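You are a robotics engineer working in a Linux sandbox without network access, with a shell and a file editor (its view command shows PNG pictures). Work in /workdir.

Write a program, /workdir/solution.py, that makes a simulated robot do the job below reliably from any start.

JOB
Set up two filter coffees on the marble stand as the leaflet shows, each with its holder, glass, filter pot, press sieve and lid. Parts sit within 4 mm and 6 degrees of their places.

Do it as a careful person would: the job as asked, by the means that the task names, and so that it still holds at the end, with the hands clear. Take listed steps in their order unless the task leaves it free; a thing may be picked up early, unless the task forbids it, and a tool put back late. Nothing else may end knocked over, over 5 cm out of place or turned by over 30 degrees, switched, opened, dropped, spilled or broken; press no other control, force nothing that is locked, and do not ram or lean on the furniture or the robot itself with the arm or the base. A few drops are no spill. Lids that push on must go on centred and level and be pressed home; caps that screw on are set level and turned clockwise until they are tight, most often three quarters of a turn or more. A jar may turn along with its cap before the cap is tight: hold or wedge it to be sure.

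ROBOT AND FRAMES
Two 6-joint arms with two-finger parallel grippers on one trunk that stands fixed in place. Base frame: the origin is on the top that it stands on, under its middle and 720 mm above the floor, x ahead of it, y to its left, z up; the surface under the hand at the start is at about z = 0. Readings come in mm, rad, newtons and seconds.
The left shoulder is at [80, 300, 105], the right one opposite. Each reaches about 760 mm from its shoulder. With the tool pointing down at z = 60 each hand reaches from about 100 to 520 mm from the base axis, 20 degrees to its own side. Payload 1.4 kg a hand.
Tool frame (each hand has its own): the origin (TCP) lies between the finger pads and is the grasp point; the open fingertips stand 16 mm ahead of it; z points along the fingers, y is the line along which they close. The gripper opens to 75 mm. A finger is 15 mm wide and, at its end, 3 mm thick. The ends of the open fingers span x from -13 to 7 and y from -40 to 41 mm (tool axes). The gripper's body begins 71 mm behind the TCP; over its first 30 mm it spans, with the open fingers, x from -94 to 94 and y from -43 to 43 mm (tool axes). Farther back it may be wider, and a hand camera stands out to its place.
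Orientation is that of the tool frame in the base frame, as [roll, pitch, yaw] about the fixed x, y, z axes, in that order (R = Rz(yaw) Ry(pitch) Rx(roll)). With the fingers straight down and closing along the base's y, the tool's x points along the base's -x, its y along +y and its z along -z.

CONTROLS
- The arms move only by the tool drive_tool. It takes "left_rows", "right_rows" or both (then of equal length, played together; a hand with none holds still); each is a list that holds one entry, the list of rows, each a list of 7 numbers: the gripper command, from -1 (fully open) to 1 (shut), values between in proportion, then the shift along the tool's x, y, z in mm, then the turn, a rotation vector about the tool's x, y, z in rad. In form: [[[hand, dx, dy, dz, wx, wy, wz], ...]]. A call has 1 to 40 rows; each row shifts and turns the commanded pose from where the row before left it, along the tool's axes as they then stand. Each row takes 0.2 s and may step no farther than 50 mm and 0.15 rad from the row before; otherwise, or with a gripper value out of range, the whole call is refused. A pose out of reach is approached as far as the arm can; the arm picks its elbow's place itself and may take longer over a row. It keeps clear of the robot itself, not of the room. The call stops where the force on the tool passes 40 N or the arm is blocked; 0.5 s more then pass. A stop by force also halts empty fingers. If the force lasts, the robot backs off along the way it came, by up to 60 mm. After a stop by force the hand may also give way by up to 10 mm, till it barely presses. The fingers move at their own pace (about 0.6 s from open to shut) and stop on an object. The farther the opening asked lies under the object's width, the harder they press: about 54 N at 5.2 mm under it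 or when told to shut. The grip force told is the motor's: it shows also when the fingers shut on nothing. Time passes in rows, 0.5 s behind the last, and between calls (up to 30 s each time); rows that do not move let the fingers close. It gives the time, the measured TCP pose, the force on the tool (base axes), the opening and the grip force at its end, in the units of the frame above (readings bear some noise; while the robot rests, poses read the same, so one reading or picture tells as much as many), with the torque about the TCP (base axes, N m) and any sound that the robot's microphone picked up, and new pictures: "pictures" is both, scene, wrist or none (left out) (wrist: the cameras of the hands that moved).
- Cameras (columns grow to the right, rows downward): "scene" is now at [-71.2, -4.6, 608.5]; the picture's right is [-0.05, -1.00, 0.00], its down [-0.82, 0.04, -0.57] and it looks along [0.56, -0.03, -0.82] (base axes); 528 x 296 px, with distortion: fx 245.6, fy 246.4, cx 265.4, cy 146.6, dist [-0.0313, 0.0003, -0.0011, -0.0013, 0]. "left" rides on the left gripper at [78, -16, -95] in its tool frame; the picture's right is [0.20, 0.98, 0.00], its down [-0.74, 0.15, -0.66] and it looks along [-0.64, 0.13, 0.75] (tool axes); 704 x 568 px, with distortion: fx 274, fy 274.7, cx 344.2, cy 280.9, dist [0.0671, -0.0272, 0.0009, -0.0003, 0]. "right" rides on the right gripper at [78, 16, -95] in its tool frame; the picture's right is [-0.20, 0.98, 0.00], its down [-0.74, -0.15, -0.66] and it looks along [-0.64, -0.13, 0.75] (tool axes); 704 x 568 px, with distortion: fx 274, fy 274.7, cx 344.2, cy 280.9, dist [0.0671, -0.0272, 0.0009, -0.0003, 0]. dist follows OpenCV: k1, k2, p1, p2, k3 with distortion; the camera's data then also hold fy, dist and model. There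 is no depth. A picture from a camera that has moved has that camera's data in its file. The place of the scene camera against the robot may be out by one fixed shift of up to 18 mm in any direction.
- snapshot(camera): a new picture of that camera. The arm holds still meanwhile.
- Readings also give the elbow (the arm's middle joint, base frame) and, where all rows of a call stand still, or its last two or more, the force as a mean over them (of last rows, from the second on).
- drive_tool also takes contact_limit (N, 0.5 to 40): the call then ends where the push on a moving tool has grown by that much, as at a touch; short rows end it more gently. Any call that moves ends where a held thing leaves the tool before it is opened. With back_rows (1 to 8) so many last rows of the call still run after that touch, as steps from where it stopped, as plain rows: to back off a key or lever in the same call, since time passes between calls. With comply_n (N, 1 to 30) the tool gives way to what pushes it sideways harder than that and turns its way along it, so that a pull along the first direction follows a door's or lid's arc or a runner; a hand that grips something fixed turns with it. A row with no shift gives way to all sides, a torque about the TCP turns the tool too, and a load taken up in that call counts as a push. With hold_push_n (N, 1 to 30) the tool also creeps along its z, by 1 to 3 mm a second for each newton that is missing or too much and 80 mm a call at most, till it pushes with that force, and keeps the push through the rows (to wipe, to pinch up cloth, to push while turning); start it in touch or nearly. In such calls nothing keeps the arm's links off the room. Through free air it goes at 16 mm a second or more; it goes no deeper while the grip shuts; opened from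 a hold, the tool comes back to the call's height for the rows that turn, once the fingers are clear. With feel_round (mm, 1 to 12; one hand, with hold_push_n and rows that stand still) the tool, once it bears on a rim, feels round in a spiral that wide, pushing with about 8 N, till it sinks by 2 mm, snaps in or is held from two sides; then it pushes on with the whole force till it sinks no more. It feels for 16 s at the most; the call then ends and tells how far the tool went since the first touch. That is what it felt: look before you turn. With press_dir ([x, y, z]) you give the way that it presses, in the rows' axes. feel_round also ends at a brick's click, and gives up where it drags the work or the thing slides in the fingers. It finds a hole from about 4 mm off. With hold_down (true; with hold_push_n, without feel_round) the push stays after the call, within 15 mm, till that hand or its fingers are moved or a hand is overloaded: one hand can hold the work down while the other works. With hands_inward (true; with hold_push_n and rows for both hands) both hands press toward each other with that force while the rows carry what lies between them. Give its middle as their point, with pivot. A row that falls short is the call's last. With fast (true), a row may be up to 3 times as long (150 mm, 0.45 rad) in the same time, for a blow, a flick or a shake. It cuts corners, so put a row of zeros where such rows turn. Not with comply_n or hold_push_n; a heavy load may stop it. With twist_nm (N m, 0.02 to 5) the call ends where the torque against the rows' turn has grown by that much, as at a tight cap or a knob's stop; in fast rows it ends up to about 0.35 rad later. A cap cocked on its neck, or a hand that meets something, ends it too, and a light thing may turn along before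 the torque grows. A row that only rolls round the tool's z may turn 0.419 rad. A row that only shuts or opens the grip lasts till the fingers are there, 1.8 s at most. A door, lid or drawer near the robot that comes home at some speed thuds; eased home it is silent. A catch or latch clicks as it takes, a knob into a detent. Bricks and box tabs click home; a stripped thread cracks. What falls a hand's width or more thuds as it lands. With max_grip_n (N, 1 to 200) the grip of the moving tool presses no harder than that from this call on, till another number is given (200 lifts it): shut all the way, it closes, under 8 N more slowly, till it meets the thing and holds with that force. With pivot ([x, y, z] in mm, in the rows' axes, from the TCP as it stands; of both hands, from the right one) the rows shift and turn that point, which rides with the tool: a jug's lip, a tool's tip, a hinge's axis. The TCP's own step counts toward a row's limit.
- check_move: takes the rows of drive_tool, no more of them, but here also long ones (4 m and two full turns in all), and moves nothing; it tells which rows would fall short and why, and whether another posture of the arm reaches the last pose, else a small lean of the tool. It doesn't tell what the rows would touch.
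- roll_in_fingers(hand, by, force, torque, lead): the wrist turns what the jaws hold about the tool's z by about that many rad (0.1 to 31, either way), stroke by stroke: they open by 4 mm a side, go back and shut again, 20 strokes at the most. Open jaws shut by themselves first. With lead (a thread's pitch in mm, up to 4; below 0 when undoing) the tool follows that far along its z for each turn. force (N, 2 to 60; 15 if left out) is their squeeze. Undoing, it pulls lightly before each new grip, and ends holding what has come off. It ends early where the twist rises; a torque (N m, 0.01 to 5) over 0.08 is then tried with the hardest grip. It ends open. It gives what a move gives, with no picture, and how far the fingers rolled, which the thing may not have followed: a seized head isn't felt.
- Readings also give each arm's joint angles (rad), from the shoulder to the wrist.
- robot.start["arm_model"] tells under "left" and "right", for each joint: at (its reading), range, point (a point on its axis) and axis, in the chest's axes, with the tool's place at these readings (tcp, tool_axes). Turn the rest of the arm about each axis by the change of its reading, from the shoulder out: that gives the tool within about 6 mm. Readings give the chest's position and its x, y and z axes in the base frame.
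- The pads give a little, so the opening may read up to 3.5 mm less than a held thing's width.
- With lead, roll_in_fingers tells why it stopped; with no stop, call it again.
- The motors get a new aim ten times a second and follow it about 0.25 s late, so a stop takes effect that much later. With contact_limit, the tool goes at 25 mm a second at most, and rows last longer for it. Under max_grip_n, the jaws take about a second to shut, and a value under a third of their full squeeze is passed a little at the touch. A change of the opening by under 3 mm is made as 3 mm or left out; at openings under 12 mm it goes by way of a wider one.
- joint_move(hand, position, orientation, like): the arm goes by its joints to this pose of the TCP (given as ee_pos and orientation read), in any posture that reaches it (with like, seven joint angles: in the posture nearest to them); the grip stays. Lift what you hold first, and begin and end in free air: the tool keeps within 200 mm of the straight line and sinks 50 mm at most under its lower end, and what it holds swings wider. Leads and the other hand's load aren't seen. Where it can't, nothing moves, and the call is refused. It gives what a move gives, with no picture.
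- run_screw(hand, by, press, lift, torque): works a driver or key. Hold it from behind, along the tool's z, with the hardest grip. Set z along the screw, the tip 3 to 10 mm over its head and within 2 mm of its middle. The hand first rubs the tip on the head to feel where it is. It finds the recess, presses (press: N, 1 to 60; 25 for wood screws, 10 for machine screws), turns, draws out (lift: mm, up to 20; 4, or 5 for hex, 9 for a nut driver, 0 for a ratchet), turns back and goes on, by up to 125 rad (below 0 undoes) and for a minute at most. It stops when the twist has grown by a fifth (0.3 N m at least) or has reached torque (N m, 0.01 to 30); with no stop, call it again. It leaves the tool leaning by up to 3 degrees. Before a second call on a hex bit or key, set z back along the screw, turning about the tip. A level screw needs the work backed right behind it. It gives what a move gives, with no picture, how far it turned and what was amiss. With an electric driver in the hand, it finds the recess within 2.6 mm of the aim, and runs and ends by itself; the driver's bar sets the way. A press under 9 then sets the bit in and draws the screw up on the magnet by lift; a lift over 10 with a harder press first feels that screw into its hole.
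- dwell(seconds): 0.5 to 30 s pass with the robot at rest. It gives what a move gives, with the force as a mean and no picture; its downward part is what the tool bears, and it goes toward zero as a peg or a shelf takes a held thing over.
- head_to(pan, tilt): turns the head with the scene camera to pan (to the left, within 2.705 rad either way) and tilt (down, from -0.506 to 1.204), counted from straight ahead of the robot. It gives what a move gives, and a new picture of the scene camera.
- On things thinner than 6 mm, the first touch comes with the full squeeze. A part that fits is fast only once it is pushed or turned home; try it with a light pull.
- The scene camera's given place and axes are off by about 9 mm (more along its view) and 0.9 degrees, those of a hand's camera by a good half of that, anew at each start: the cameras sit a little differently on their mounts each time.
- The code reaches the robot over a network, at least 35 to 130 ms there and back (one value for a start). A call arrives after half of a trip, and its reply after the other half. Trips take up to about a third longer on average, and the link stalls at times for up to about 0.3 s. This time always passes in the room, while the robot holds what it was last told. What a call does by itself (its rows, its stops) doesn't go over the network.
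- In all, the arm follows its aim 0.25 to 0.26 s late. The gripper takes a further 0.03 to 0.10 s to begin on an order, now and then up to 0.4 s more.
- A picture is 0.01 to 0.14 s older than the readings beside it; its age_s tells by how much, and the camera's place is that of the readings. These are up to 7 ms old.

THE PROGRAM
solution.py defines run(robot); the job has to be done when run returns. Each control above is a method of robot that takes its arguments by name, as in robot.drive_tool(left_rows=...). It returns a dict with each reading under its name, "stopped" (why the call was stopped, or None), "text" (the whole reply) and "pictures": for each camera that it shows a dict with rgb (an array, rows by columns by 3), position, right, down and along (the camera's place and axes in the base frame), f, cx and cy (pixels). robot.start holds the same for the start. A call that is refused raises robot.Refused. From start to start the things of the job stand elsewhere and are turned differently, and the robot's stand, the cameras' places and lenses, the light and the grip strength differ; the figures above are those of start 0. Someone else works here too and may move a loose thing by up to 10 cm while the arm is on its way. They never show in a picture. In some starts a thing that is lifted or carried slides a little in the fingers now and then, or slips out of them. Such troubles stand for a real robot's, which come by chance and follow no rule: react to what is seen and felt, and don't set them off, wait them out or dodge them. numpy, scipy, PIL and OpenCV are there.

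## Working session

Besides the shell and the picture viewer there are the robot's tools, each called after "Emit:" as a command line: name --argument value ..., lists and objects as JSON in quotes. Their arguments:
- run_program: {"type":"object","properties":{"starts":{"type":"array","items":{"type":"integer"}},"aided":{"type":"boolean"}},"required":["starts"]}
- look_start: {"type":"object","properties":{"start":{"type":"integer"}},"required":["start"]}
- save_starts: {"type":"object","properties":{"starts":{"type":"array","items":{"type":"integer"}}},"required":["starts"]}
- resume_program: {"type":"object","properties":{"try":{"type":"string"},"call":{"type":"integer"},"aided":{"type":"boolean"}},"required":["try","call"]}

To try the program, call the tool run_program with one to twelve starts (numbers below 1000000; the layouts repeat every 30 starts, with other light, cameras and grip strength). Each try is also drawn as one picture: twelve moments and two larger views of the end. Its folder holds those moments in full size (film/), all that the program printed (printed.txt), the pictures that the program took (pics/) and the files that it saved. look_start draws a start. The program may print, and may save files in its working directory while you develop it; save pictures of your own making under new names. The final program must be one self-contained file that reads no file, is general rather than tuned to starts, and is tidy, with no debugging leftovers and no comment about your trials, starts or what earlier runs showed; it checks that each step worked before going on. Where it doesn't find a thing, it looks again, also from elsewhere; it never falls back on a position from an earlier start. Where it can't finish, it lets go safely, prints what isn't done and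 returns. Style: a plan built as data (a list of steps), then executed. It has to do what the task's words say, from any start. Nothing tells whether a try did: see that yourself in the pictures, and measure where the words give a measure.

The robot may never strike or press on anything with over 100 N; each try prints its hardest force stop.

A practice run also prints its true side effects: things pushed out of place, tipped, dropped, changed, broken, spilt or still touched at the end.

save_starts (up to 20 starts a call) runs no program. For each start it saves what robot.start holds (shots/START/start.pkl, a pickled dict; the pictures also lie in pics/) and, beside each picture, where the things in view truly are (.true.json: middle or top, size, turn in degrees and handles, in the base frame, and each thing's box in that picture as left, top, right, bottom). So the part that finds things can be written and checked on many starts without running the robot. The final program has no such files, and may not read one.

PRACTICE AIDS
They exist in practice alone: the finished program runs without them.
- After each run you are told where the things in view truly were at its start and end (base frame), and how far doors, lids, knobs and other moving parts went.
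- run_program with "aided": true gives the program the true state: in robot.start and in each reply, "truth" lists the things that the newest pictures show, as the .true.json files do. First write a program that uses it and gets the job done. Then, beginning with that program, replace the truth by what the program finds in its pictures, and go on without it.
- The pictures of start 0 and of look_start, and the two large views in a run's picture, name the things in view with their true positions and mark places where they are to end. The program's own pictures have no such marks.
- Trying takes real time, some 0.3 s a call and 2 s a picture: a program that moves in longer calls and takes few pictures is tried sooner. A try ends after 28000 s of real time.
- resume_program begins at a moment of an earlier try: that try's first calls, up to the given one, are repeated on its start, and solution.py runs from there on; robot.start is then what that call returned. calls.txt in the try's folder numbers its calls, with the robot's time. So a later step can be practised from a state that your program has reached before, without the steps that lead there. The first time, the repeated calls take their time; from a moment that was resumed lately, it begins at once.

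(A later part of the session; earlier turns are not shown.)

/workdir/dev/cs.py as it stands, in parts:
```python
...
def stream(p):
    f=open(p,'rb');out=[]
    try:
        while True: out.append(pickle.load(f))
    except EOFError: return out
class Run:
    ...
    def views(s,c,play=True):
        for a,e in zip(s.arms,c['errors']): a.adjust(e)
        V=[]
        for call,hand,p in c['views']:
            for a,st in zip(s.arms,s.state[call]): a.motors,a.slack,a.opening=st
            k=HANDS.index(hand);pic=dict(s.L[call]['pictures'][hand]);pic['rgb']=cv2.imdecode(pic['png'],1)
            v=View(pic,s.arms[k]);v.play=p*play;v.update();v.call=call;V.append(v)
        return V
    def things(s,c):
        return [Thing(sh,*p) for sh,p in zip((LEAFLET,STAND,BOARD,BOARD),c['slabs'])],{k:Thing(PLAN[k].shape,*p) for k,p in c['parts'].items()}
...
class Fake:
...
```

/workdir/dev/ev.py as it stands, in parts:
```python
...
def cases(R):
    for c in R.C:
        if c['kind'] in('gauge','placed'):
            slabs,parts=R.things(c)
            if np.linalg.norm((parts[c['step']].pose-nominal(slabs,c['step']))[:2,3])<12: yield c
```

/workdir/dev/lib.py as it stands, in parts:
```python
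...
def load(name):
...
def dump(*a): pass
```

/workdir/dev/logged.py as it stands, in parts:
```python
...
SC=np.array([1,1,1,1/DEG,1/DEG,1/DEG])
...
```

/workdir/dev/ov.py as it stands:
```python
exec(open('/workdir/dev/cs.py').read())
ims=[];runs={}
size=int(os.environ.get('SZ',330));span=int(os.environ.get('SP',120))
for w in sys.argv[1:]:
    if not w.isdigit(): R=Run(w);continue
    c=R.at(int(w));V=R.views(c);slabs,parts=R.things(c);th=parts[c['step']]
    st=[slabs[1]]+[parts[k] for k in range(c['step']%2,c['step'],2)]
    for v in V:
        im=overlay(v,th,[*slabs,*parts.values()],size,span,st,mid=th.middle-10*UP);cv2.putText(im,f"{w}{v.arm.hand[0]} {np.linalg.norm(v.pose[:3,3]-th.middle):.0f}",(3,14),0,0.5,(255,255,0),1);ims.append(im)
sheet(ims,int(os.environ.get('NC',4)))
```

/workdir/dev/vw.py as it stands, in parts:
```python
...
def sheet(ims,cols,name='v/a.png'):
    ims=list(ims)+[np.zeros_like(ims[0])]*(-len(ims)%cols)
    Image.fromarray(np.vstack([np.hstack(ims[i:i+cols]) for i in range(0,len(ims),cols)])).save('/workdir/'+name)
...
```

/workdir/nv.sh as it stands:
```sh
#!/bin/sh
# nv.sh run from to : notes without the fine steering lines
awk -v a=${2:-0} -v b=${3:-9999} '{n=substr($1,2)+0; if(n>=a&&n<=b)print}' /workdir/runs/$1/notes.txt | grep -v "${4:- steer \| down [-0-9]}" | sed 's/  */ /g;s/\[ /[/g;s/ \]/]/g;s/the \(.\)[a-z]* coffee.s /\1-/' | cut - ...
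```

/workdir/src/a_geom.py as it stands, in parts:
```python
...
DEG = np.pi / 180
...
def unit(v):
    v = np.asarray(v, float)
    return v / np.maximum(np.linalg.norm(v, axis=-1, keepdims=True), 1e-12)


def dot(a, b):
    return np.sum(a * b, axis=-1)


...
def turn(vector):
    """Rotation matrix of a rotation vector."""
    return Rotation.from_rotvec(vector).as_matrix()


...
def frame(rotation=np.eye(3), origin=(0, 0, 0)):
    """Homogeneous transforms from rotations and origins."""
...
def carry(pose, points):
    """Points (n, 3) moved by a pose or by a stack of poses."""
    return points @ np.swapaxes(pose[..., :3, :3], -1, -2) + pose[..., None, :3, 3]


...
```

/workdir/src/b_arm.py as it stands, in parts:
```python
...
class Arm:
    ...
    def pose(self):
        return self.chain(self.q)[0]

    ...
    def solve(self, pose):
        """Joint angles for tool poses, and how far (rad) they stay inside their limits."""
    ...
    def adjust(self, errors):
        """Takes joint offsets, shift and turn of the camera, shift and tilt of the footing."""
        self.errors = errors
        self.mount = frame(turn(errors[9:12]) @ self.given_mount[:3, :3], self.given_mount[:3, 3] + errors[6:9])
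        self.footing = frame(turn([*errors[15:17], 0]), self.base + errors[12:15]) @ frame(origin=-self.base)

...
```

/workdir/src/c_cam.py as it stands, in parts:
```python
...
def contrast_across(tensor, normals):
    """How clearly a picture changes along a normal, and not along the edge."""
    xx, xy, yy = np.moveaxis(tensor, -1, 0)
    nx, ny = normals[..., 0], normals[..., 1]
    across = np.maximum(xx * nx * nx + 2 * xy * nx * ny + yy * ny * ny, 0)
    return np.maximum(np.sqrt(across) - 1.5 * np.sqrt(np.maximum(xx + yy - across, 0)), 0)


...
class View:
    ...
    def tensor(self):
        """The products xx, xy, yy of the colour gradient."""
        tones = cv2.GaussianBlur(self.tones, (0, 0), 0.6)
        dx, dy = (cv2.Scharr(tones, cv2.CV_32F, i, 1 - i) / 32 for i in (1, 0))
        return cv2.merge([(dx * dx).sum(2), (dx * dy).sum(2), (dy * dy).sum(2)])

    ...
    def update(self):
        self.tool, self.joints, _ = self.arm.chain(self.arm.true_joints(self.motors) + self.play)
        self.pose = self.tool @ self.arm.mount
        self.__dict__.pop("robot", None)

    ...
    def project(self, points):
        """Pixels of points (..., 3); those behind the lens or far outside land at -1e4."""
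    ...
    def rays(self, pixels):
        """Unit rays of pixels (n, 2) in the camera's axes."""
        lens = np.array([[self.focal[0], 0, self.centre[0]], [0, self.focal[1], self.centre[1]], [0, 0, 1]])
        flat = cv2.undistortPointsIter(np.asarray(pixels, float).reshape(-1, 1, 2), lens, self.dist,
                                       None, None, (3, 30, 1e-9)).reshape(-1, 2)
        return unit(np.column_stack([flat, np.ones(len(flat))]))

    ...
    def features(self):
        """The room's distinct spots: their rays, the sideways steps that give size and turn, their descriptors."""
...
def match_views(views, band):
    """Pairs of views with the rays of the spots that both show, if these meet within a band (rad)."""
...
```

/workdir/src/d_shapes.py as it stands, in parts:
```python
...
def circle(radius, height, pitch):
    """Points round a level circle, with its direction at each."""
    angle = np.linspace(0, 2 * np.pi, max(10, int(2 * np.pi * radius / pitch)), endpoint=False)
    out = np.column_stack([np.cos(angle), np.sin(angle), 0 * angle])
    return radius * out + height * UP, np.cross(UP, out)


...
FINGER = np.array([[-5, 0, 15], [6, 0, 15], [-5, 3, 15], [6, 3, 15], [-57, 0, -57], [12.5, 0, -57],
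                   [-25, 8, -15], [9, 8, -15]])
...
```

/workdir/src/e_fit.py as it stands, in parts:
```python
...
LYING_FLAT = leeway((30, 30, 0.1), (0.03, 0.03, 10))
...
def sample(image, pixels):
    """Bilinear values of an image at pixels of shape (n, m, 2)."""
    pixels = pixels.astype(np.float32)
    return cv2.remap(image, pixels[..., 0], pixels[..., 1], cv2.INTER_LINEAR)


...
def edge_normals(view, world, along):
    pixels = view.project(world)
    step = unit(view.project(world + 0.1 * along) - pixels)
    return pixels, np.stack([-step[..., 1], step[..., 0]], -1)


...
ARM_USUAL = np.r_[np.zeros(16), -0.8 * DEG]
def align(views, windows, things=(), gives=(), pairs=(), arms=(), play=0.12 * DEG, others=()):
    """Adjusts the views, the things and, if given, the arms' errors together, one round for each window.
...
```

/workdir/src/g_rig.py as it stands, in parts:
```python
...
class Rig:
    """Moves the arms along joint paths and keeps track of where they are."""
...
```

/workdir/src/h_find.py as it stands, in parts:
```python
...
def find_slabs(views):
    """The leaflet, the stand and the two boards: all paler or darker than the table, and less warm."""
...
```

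View /workdir/runs/013_start19/film.png

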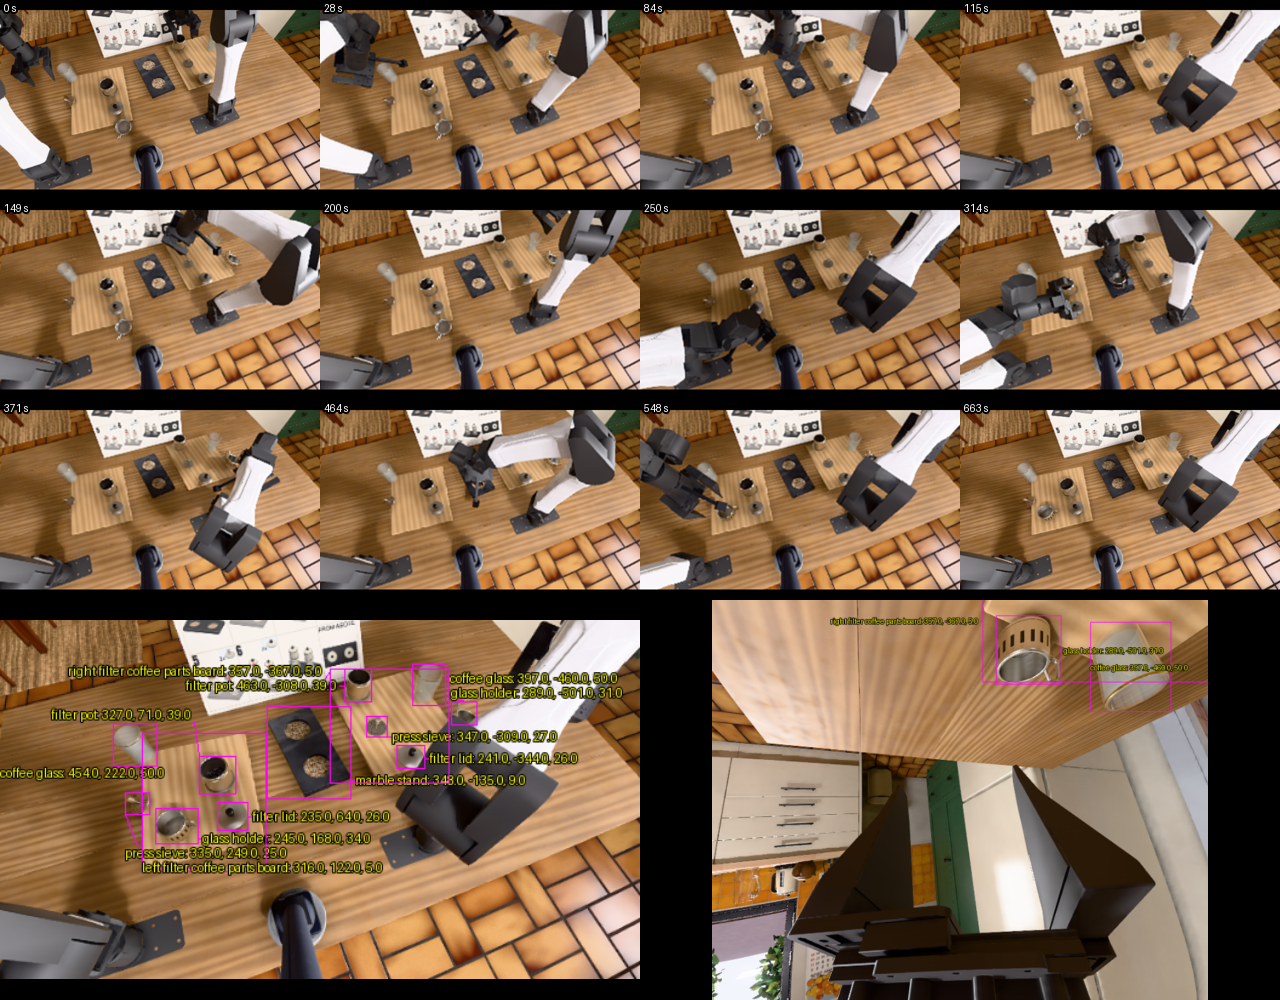

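```bash
cd /workdir; export OMP_NUM_THREADS=1; (python dev/t19.py 013_start19 > /tmp/a.txt 2>&1 &  python dev/t19.py 013_start6 > /tmp/b.txt 2>&1; wait); cat /tmp/a.txt /tmp/b.txt; ./nv.sh 013_start19 107 134 zzz | cut -c1-150; SZ=380 NC=4 python dev/ov.py 013_start19 65 110 126 143
```

```text
[[-0.99  1.72 -1.46  3.13 -0.1   0.88 -2.67  1.21 -5.21 -0.39 -0.02 -0.02  4.06  4.12 -0.76 -0.29 -0.76]
 [ 3.14  0.12 -1.54 -2.98  2.29 -0.66  4.38 -2.59  9.89  0.28 -0.38  0.02 -4.65 -3.84  3.8   0.24 -0.93]] 
 [[-2.05  0.36 -0.7   3.63 -0.35  0.36 -3.78  0.24 -5.18 -0.19 -0.12 -0.    4.85 -0.04 -5.02 -0.06 -0.96]
 [ 2.23  0.38 -0.86 -4.09  0.53 -1.57 -0.86 -2.25  2.34 -0.05  0.41  0.   -4.92 -0.37  1.92 -0.08 -0.58]] [0.0, np.float64(0.83), np.float64(0.58), np.float64(0.53)]
play sd survey [0.09 0.12 0.06 0.07 0.1  0.12] work [0.06 0.08 0.06 0.06 0.09 0.07]
left 15 old cal: mean [ 3.92  1.55 -0.76] sd [3.59 2.91 3.32] max [8.75 7.55 6.66]  new cal sd [0.43 0.37 0.58] max [0.92 0.79 1.48]
right 21 old cal: mean [ 2.05  4.42 -2.01] sd [1.59 2.32 2.16] max [4.37 8.39 5.71]  new cal sd [0.28 0.55 0.64] max [0.69 1.09 1.33]
[[-2.04  1.45 -0.22  2.81 -1.96  2.51 -0.9  -3.61  4.65  0.29 -0.01  0.01  4.18  4.82 -0.98  0.04 -1.8 ]
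 [ 2.01 -0.07 -0.63 -3.18 -0.24  1.65  5.64  8.12 -3.58  0.5   0.42 -0.05 -4.35 -4.75  3.15  0.03 -0.59]] 
 [[-2.21  1.29 -0.48  3.21 -2.1   2.26 -0.78 -3.47  5.04  0.38 -0.01  0.01  4.29  4.42 -3.53  0.11 -1.85]
 [ 1.76  0.13 -0.81 -3.07 -0.53  1.5   4.09  9.28 -5.9   0.49  0.61 -0.07 -4.23 -4.43  1.   -0.06 -0.59]] [0.0, np.float64(0.68), np.float64(0.63), np.float64(0.62)]
play sd survey [0.1  0.12 0.07 0.09 0.1  0.1 ] work [0.08 0.1  0.07 0.07 0.08 0.05]
left 16 old cal: mean [-0.03  0.37 -1.58] sd [0.49 0.47 0.7 ] max [0.91 1.36 2.69]  new cal sd [0.31 0.45 0.66] max [0.65 1.13 1.55]
right 20 old cal: mean [ 0.06  0.14 -1.11] sd [0.74 1.52 1.13] max [2.17 3.74 3.3 ]  new cal sd [0.4 0.6 0.7] max [0.96 1.71 1.71]
[107] fit | holder 0.70 [-3.5 -1.7 -2.4] | stand 0.80 [1.5 1.1 0.]
[107] gauge 0.70 slid [3.89 -2.36 -0.09 -0.39 -0.48 -1.39]
[109] steer [0.03 -0.71 -1.89 -0.02 -0.23 -0.17]
[110] fit | holder 0.70 [0.3 -0.3 -0.] | stand 0.82 [0.5 0.5 0.1]
[110] gauge 0.70 slid [-0.26 -0.2 0.23 0.14 0.43 0.17]
[111] steer [-0.31 0.29 0.09 -0.1 0.06 0.29]
[112] down 8.5 [-0.42 -0.88 -0.5 -0.19 0.08 0.27] F [0.4, -1.0, 0.8]
[113] down 6.0 [-0.06 -0.79 -1.4 -0.04 0.12 -0.07] F [0.3, 0.8, 1.2]
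[114] down 3.5 [-1.11 -1.51 -4. -0.05 0.36 -0.38] F [0.1, 0.1, 2.1]
[115] down -1.5 [-1.87 -0.57 -8.59 0.29 0.86 -0.31] F [-1.2, 2.0, 8.0]
[116] down -6.5 [-1.9 -0.91 -13.24 0.35 1.14 -0.4] F [-4.8, 1.2, 11.3]
[117] lowered to 6.7
[117] !! l-holder did not go down into its seat
[119] l-holder try 6
[123] fit | holder 0.71 [-0.2 0.3 -0.4] | stand 0.82 [0.1 -0.6 0.1]
[123] gauge 0.71 slid [0.49 0.23 0.15 0.04 -0.44 -0.01]
[125] steer [0.14 0.58 0.94 0.11 -0.3 -0.03]
[126] fit | holder 0.71 [0.1 -0.2 0.5] | stand 0.81 [0.4 0.1 0.1]
[126] gauge 0.71 slid [-0.43 -0.13 -0.34 -0.07 0.1 -0.13]
[127] steer [1.02 0.75 -0.06 -0.16 -0.36 0.04]
[128] steer [0.36 0.06 0.64 -0.17 -0.35 0.04]
[129] down 8.5 [-0.9 -0.22 -0.86 0.06 0.22 0.09] F [0.8, -0.4, -0.3]
[130] down 6.0 [-1.23 -0.57 -1.65 0.05 0.22 0.15] F [-0.8, 0.2, -0.2]
[131] down 3.5 [-0.78 -0.91 -3.77 0.13 0.38 0.02] F [-0.3, -1.0, 2.5]
[132] down -1.5 [-1.19 -0.7 -8.62 0.22 0.59 -0.04] F [-1.5, 1.8, 8.2]
[133] down -6.5 [-1.4 -0.3 -13.51 0.26 1.29 -0.38] F [-2.5, -0.1, 10.0]
[134] lowered to 7.0
[134] !! l-holder did not go down into its seat
```

View /workdir/v/a.png

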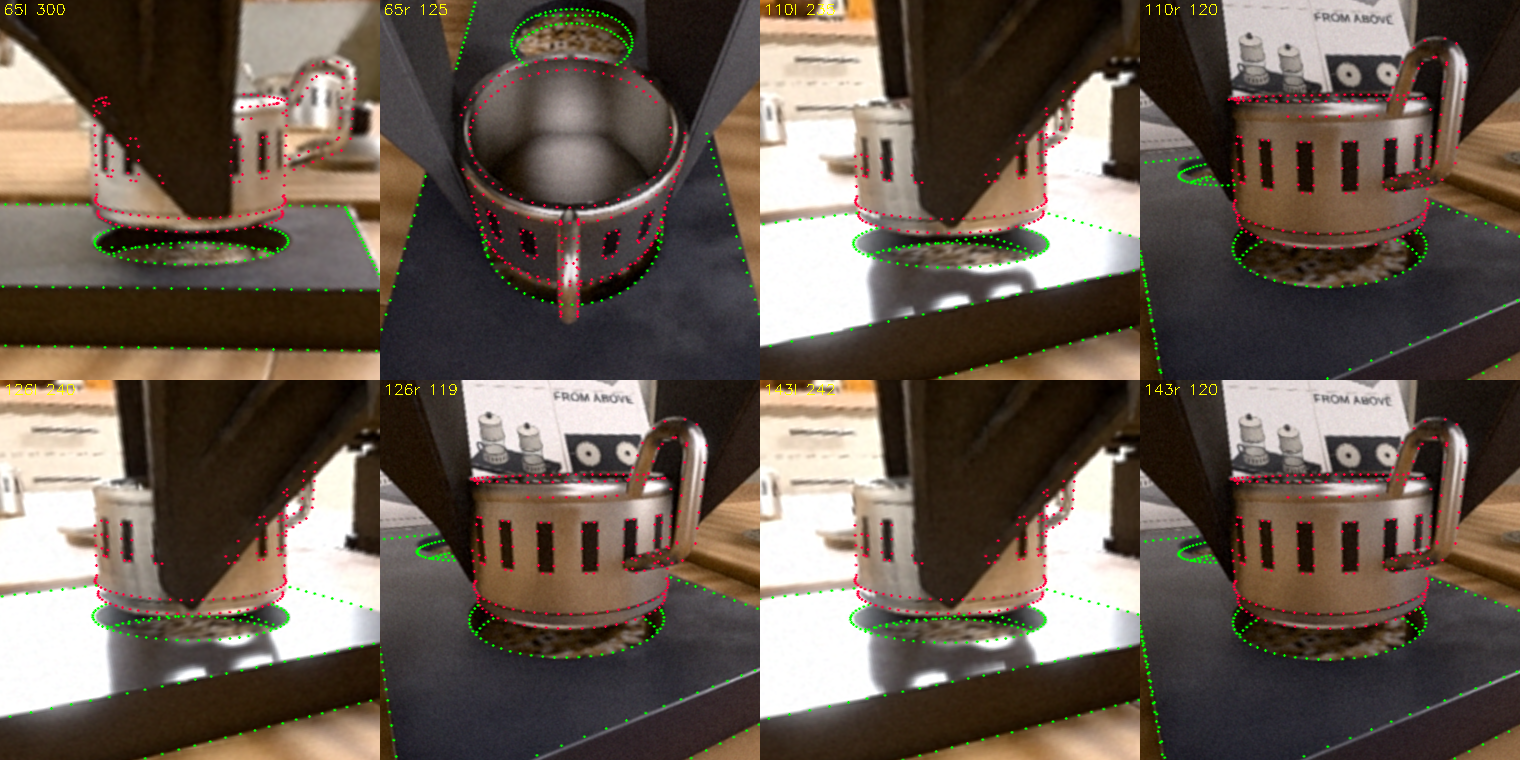

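```bash
cd /workdir; cat > dev/t32.py <<'E'
exec(open('/workdir/dev/cs.py').read())
ES=np.r_[[1/DEG]*6,1,1,1,[1/DEG]*3,1,1,1,1/DEG,1/DEG]
R=Run(sys.argv[1]);c0=R.C[0];V=R.views(c0,False);slabs,_=R.things(c0);arms=R.arms
def show(t,P): 
    n=[sum(len(p[2]) for p in P if (V[p[0]].arm is arms[0])+(V[p[1]].arm is arms[0])==k) for k in (2,0,1)]
    print(t,n,'\n',np.array([a.errors for a in arms])*ES)
for a in arms: a.adjust(ARM_USUAL)
for v in V: v.update()
for band,windows in ((0.2,(40,3,16)),(0.06,(12,2,10)),(0.015,(4,1,8)),(0.03,(6,1,12)),(0.015,(4,1,12)),(0.015,(4,1,12))):
    P=match_views(V,band);align(V,np.geomspace(*windows),pairs=P,arms=arms,play=0.05*DEG);show(band,P)
print([sum(len(p[2]) for p in P if k in p[:2]) for k in range(len(V))],[len(v.features[0]) for v in V])
S=find_slabs(V)
for k in range(2):
    align(V,np.geomspace(4,0.9,10),S[1:],[LYING_FLAT]*3,P,arms);show('slabs',P);print([round(s.score,2) for s in S])
sheet([cv2.resize(v.rgb,None,fx=.38,fy=.38,interpolation=cv2.INTER_AREA) for v in V],6)
E
OMP_NUM_THREADS=1 python dev/t32.py 013_start19
```

```text
0.2 [557, 308, 158] 
 [[-1.63  1.01  0.74  1.69 -0.08  0.67 -1.42  0.86 -5.33 -0.39 -0.11 -0.01  5.73 -0.36 -1.23 -0.23 -0.6 ]
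 [ 3.69 -0.02 -0.18 -4.2   2.66 -0.54 -0.25 -1.45  6.67  0.3  -0.14  0.01 -5.73  0.36  1.23  0.36 -1.01]]
0.06 [601, 327, 181] 
 [[-1.88  0.87  0.89  1.65 -0.08  0.68 -1.64  0.85 -5.78 -0.37 -0.08 -0.01  6.2  -1.47 -1.82 -0.21 -0.55]
 [ 3.86 -0.19 -0.38 -3.8   2.62 -0.54  2.19 -0.41  8.02  0.37 -0.05  0.   -6.2   1.47  1.82  0.4  -1.06]]
0.015 [654, 378, 196] 
 [[-2.17  0.56  1.22  1.6  -0.05  0.65 -2.65  0.34 -6.3  -0.41 -0.12 -0.01  6.63 -1.36 -2.33 -0.19 -0.57]
 [ 3.95  0.02 -0.58 -3.89  2.71 -0.6   2.81 -1.45  8.67  0.18 -0.23  0.01 -6.63  1.36  2.33  0.43 -1.04]]
0.03 [650, 338, 180] 
 [[-2.34  0.72  0.91  1.8  -0.1   0.58 -2.55  0.52 -4.1  -0.34 -0.   -0.01  6.92 -1.44 -1.82 -0.19 -0.6 ]
 [ 4.09 -0.1  -0.73 -3.64  2.69 -0.48  5.15 -1.53  9.48  0.19 -0.16  0.02 -6.92  1.44  1.82  0.38 -1.  ]]
0.015 [659, 367, 195] 
 [[-2.37  0.6   1.16  1.64 -0.07  0.59 -3.02  0.4  -6.25 -0.36 -0.03 -0.01  6.99 -1.63 -2.31 -0.16 -0.56]
 [ 4.1   0.07 -0.73 -3.8   2.7  -0.5   4.55 -1.86  9.36  0.16 -0.19  0.02 -6.99  1.63  2.31  0.4  -1.05]]
0.015 [664, 372, 191] 
 [[-2.22  0.59  1.22  1.59 -0.06  0.63 -2.8   0.44 -6.28 -0.38 -0.08 -0.01  6.72 -1.72 -2.4  -0.17 -0.57]
 [ 3.99  0.11 -0.51 -4.04  2.72 -0.56  3.06 -1.71  8.75  0.16 -0.23  0.01 -6.72  1.72  2.4   0.42 -1.04]]
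[182, 75, 182, 88, 216, 78, 189, 139, 77, 41, 176, 58, 114, 67, 76, 37, 149, 139, 46, 52, 69, 76, 43, 85] [1305, 1005, 1230, 1018, 1347, 1162, 1449, 1287, 1152, 1206, 1273, 1221, 1174, 1403, 1088, 1288, 1356, 1341, 1179, 1251, 1424, 1281, 1189, 1353]
slabs [664, 372, 191] 
 [[-1.11  1.74 -1.55  3.21 -0.12  0.87 -2.78  1.04 -5.41 -0.42 -0.04 -0.01  4.25  3.74 -1.05 -0.24 -0.64]
 [ 3.13  0.14 -2.05 -2.57  2.19 -0.66  3.42 -1.99  8.45  0.27 -0.28  0.02 -4.77 -3.46  0.45  0.25 -0.81]]
[0.0, np.float64(0.63), np.float64(0.52), np.float64(0.56)]
slabs [664, 372, 191] 
 [[-1.28  0.7  -0.87  3.5  -0.1   0.77 -3.64  0.19 -5.37 -0.37 -0.03 -0.    5.1   1.81 -2.32 -0.14 -0.97]
 [ 3.29 -0.25 -0.93 -3.31  2.24 -0.67  4.21 -3.94 10.09  0.21 -0.36  0.04 -5.29 -2.08  3.44  0.38 -1.12]]
[0.0, np.float64(0.84), np.float64(0.62), np.float64(0.57)]
```

View /workdir/v/a.png

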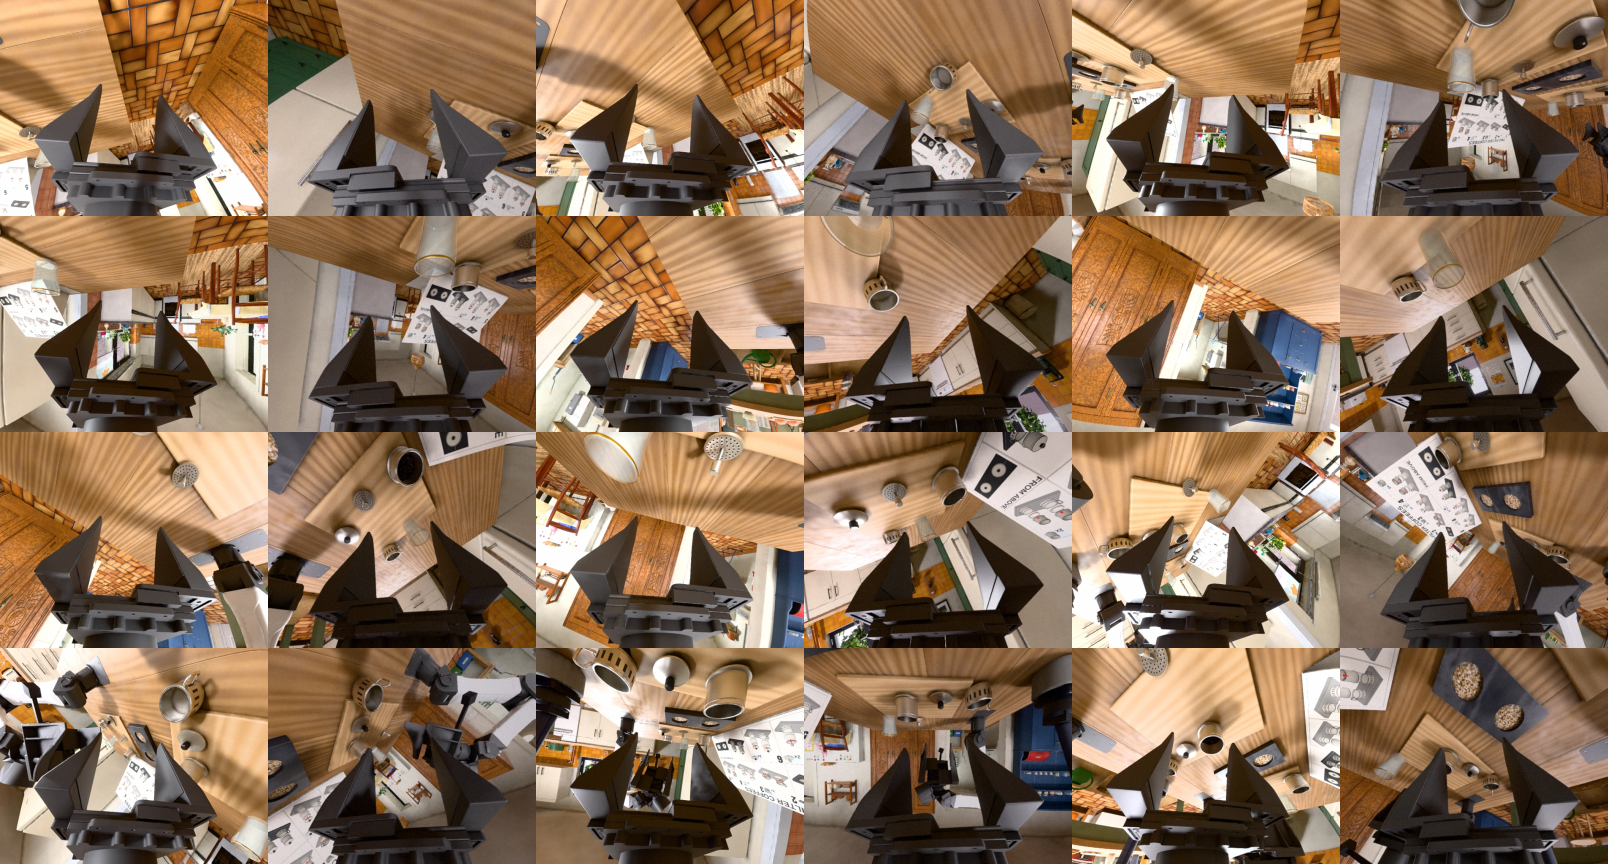

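```bash
cd /workdir; cat > dev/t33.py <<'E'
exec(open('/workdir/dev/cs.py').read())
R=Run(sys.argv[1]);c0=R.C[0];V=R.views(c0,False);ims=[]
for a in R.arms:
    own=[v for v in V if v.arm is a];m=np.mean([v.rgb for v in own],0);g=np.median([np.sqrt(v.tensor[...,0]+v.tensor[...,2]) for v in own],0)
    im=(255*(m/255)**0.6).astype(np.uint8);x0,y0,k=(110 if a.side>0 else 60),190,1.5
    for img in (im,np.repeat(np.clip(g*1200,0,255).astype(np.uint8)[...,None],3,2)):
        o=cv2.resize(img[y0:y0+300,x0:x0+520],None,fx=k,fy=k,interpolation=cv2.INTER_CUBIC)
        for s in (-1,1):
            for i,u in enumerate(own[0].project(carry(own[0].tool,(FINGER+(0,37.5,0))*(1,s,1)))):
                p=tuple(np.round((u-(x0,y0)+.5)*k-.5).astype(int));cv2.circle(o,p,2,(255,0,0),-1);cv2.putText(o,str(i),(p[0]+3,p[1]),0,.4,(255,255,0))
        ims.append(o)
sheet(ims,2)
E
OMP_NUM_THREADS=1 python dev/t33.py 013_start6
```

```text
(no output)
```

View /workdir/v/a.png

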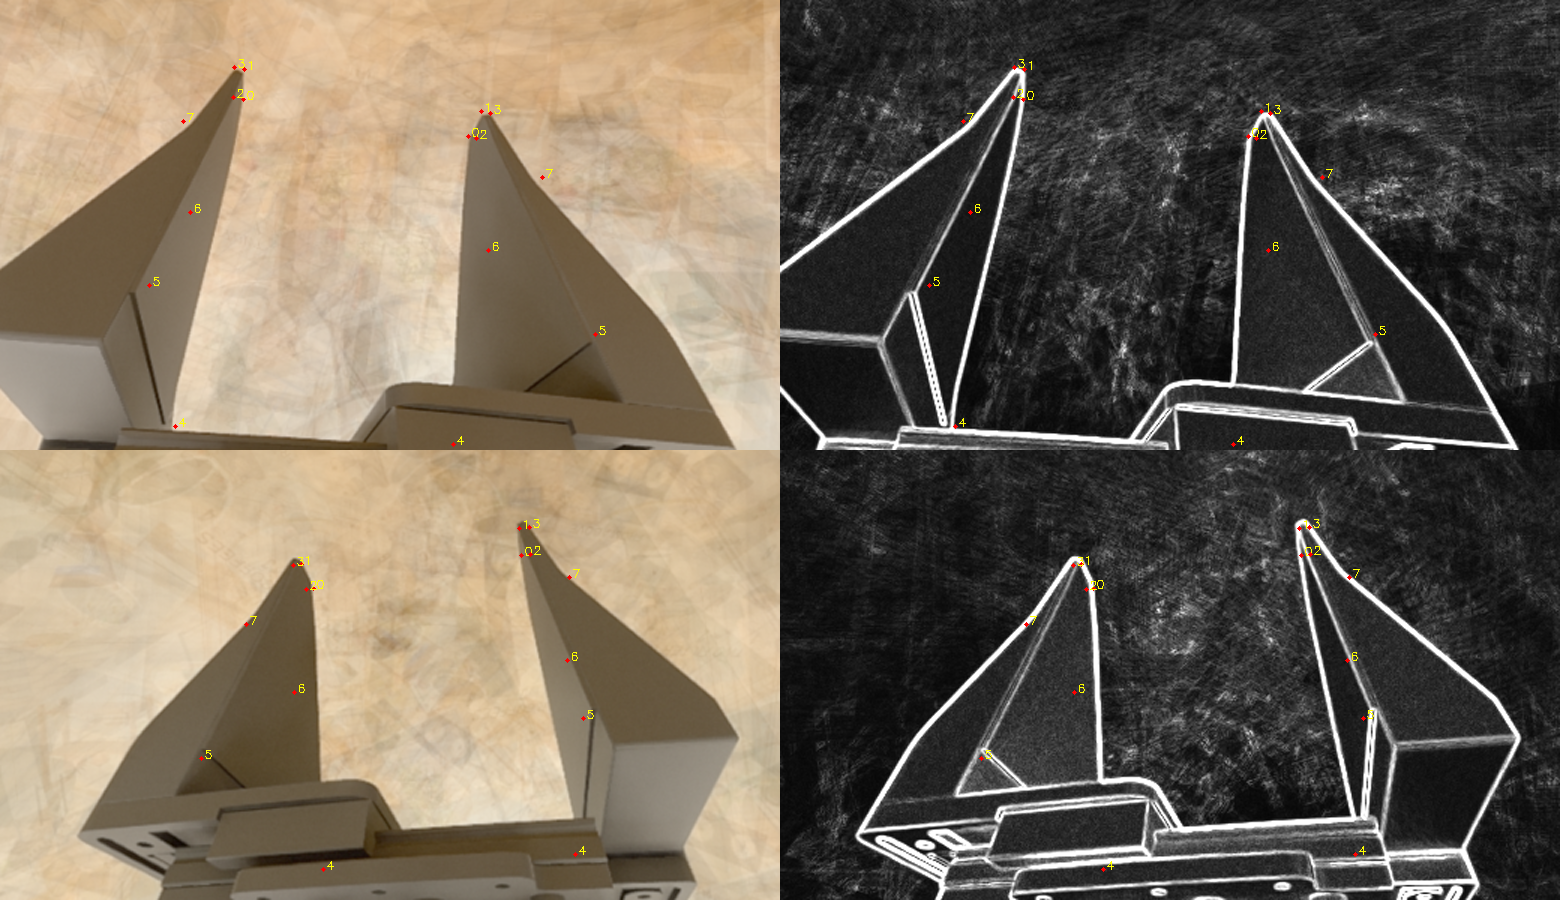

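```bash
cd /workdir; ls runs | tr '\n' ' '; cat > dev/t34.py <<'E'
exec(open('/workdir/dev/cs.py').read())
# blends per (run, hand, opening)
out=[]
for name in sorted(os.listdir('runs')):
    if name<'008' or not os.path.exists(f'runs/{name}/log.pkl'): continue
    try: L=stream(f'runs/{name}/log.pkl')
    except Exception as e: print(name,e);continue
    if isinstance(L[0],list): L=L[0]
    arms=Rig(Fake(L[0])).arms;err=None
    if os.path.exists(f'runs/{name}/cases.pkl'):
        C=stream(f'runs/{name}/cases.pkl')
        if C and 'errors' in C[0]: err=C[0]['errors']
    if err is None and os.path.exists(f'runs/{name}/cal.pkl'): err=pickle.load(open(f'runs/{name}/cal.pkl','rb'))[0]
    for k,a in enumerate(arms):
        for op in (75,44,28):
            P=[d['pictures'][a.hand] for d in L[1:] if a.hand in d.get('pictures',{}) and abs(d.get(a.hand+'_grip_width',0)-op)<1.5 and d[a.hand+'_gripper_force']<3][:12]
            W=[d[a.hand+'_grip_width'] for d in L[1:] if a.hand in d.get('pictures',{}) and abs(d.get(a.hand+'_grip_width',0)-op)<1.5 and d[a.hand+'_gripper_force']<3][:12]
            if len(P)<3: continue
            if np.ptp(W)>0.35: continue
            pic={k_:v for k_,v in P[0].items() if k_!='png'};pic['rgb']=np.mean([cv2.imdecode(p['png'],1) if 'png' in p else p['rgb'] for p in P],0).round().astype(np.uint8)
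            out.append(dict(run=name,hand=a.hand,opening=np.mean(W),pic=pic,mount=a.given_mount,err=None if err is None else err[k][6:12],n=len(P)))
    print(name,[(o['hand'][0],round(o['opening'],1),o['n']) for o in out if o['run']==name])
pickle.dump(out,open('dev/blends.pkl','wb'))
E
OMP_NUM_THREADS=1 python dev/t34.py; ls shots | wc -l
```

```text
003_start5 004_start7 005_start2 005_start7 006_start2 007_start2 008_start0 009_start1 009_start13 009_start15 009_start19 009_start4 009_start5 009_start6 009_start9 010_start0 010_start1 011_start0 011_start1 012_start0 012_start1 012_start4 012_start9 013_start0 013_start19 013_start2 013_start3 013_start5 013_start6 013_start7 013_start9 008_start0 [('l', np.float64(75.0), 12), ('r', np.float64(75.0), 12)]
009_start1 [('l', np.float64(74.9), 12), ('r', np.float64(74.9), 12)]
009_start13 [('l', np.float64(75.0), 12), ('r', np.float64(75.0), 12)]
009_start15 [('l', np.float64(75.0), 12), ('r', np.float64(75.0), 12)]
009_start19 [('l', np.float64(75.1), 12), ('r', np.float64(75.1), 12)]
009_start4 [('l', np.float64(74.9), 12), ('r', np.float64(74.9), 12)]
009_start5 [('l', np.float64(74.9), 12), ('r', np.float64(74.9), 12)]
009_start6 [('l', np.float64(75.0), 12), ('r', np.float64(75.0), 12)]
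009_start9 [('l', np.float64(75.0), 12), ('r', np.float64(75.0), 12)]
010_start0 [('l', np.float64(75.0), 12), ('r', np.float64(75.0), 12)]
010_start1 [('l', np.float64(74.9), 12), ('r', np.float64(74.9), 12)]
011_start0 [('l', np.float64(75.0), 12), ('r', np.float64(75.0), 12)]
011_start1 [('l', np.float64(74.9), 12), ('r', np.float64(74.9), 12)]
012_start0 [('l', np.float64(75.0), 12), ('l', np.float64(27.9), 9), ('r', np.float64(75.0), 12)]
012_start1 [('l', np.float64(74.9), 12), ('l', np.float64(43.8), 3), ('r', np.float64(74.9), 12), ('r', np.float64(43.8), 6)]
012_start4 [('l', np.float64(74.9), 12), ('l', np.float64(43.9), 6), ('l', np.float64(27.8), 8), ('r', np.float64(74.9), 12)]
012_start9 [('l', np.float64(75.0), 12), ('r', np.float64(75.0), 12)]
013_start0 [('l', np.float64(75.0), 12), ('r', np.float64(75.0), 12)]
013_start19 [('l', np.float64(75.1), 12), ('r', np.float64(75.1), 12)]
013_start2 [('l', np.float64(75.0), 12), ('r', np.float64(75.0), 12)]
013_start3 [('l', np.float64(75.0), 12), ('l', np.float64(27.7), 6), ('r', np.float64(75.0), 12), ('r', np.float64(27.8), 11)]
013_start5 [('l', np.float64(74.9), 12), ('r', np.float64(74.9), 12)]
013_start6 [('l', np.float64(75.0), 12), ('l', np.float64(43.8), 5), ('r', np.float64(75.0), 12), ('r', np.float64(43.8), 8)]
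013_start7 [('l', np.float64(75.1), 12), ('r', np.float64(75.1), 12)]
013_start9 [('l', np.float64(75.0), 12), ('l', np.float64(44.1), 8), ('l', np.float64(27.9), 7), ('r', np.float64(75.0), 12), ('r', np.float64(27.8), 9)]
30
```

```bash
cd /workdir; cat > dev/t35.py <<'E'
exec(open('/workdir/dev/cs.py').read())
from scipy.optimize import least_squares
B=pickle.load(open('dev/blends.pkl','rb'));B=list({(b['run'][4:],b['hand'],round(b['opening']/4)):b for b in B}.values())
class V2(View):
    def __init__(s,p): s.rgb=p['rgb'];s.focal=np.array([p['f'],p['fy']]);s.centre=np.array([p['cx'],p['cy']]);s.dist=np.array(p['dist'],float)
def mount(b,e): return frame(turn(e[3:])@b['mount'][:3,:3],b['mount'][:3,3]+e[:3])
cams={}
for b in B: b['v']=V2(b['pic']);b['k']=(b['run'][4:],b['hand']);cams.setdefault(b['k'],b['err'].copy());b['v'].pose=mount(b,b['err'])
sift={k:e.copy() for k,e in cams.items()}
def tri(obs):
    A=0;c=0
    for hand,side,u in obs:
        b=[b for b in B if b['k']==('start6',hand) and b['opening']>70][0];v=b['v'];x0=110 if hand=='left' else 60
        d=v.pose[:3,:3]@v.rays([[u[0]/1.5+x0,u[1]/1.5+190]])[0]*(1,side,1);o=v.pose[:3,3]*(1,side,1)-(0,37.5,0);M=np.eye(3)-np.outer(d,d);A=A+M;c=c+M@o
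    return np.linalg.solve(A,c)
D=tri([('left',-1,(192,125)),('left',1,(537,178)),('right',-1,(247,175)),('right',1,(567,125))]);E=tri([('left',1,(665,320)),('right',-1,(133,292)),('right',1,(715,250))])
print(D,E)
X=np.array([(-45,0,-41),(-6,0,13.5),(6,2.5,14),D,E],float)
SEG=[(0,1,.03,.95),(2,3,.12,.9),(3,4,.06,.93)]
def pts(X,op):
    P=[];T=[]
    for i,j,a,b in SEG:
        n=int(np.linalg.norm(X0[i]-X0[j])/2.5);P.append(X[i]+np.linspace(a,b,n)[:,None]*(X[j]-X[i]));T.append(np.tile(unit(X[j]-X[i]),(n,1)))
    P,T=np.vstack(P)+(0,op/2,0),np.vstack(T)
    return np.vstack([P,P*(1,-1,1)]),np.vstack([T,T*(1,-1,1)])
X0=X.copy()
def measure_(b,w):
    v=b['v'];v.pose=mount(b,cams[b['k']]);P,T=pts(X,b['opening']);px,n=edge_normals(v,P,T);off=np.linspace(-2.5,2.5,41)*w
    c=contrast_across(sample(v.tensor,px[:,None]+off[:,None]*n[:,None]),n[:,None]);pull=(c/(c.max(1,keepdims=True)+.03))**2*np.exp(-.5*(off/w)**2)
    m=pull@off/(pull.sum(1)+1e-9);return px+1.3*m[:,None]*n,n,pull.max(1)*(b['n']/12)**.5
keys=list(cams);SD=np.r_[[3.5]*3,[.35*DEG]*3]
for it,w in enumerate([8,6,4,3,2,2,1.5,1.5,1.2,1.2,1,1,1,1]):
    M=[measure_(b,w) for b in B]
    def res(x):
        Xn=x[:15].reshape(5,3);e=dict(zip(keys,x[15:].reshape(-1,6)*SD));r=[]
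        for b,(t,n,wt) in zip(B,M):
            b['v'].pose=mount(b,e[b['k']]);r.append(dot(b['v'].project(pts(Xn,b['opening'])[0])-t,n)*np.sqrt(wt)/(.3+w)*1.0)
        return np.concatenate(r+[x[15:],(Xn-X0).ravel()/(4 if it>2 else .3),Xn[:2,1]/.1]+[np.mean([e[k]-sift[k] for k in keys],0)/np.r_[[.3]*3,[.05*DEG]*3]])
    x=np.r_[X.ravel(),(np.array([cams[k] for k in keys])/SD).ravel()]
    r=res(x);J=np.column_stack([(res(x+1e-4*d)-r)*1e4 for d in np.eye(len(x))]);x=x-np.linalg.lstsq(J,r,rcond=None)[0]
    X=x[:15].reshape(5,3);cams=dict(zip(keys,x[15:].reshape(-1,6)*SD));print(w,(res(x)[:-len(x)-8]*(.3+w)).std())
print(X)
for k in keys: print(k,cams[k]*SC,' sift diff',(sift[k]-cams[k])*SC)
A=np.array([cams[k] for k in keys]);print(A.mean(0)*SC,A.std(0)*SC,np.array([sift[k]-cams[k] for k in keys]).std(0)*SC)
ims=[]
for b in B[::7][:6]:
    v=b['v'];v.pose=mount(b,cams[b['k']]);o=cv2.resize(v.rgb[190:470,70:620],None,fx=1.4,fy=1.4)
    for u in v.project(pts(X,b['opening'])[0]): cv2.circle(o,tuple(np.round(((u-(70,190)+.5)*1.4-.5)*4).astype(int)),4,(255,0,0),-1,cv2.LINE_AA,2)
    ims.append(o)
sheet(ims,2)
pickle.dump((X,cams),open('dev/fing.pkl','wb'))
E
time OMP_NUM_THREADS=1 python dev/t35.py
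```

```text
Traceback (most recent call last):
  File "/workdir/dev/t35.py", line 8, in <module>
    for b in B: b['v']=V2(b['pic']);b['k']=(b['run'][4:],b['hand']);cams.setdefault(b['k'],b['err'].copy());b['v'].pose=mount(b,b['err'])
                                                                                           ^^^^^^^^^^^^^
AttributeError: 'NoneType' object has no attribute 'copy'

real	0m0.641s
user	0m0.388s
sys	0m0.137s
```

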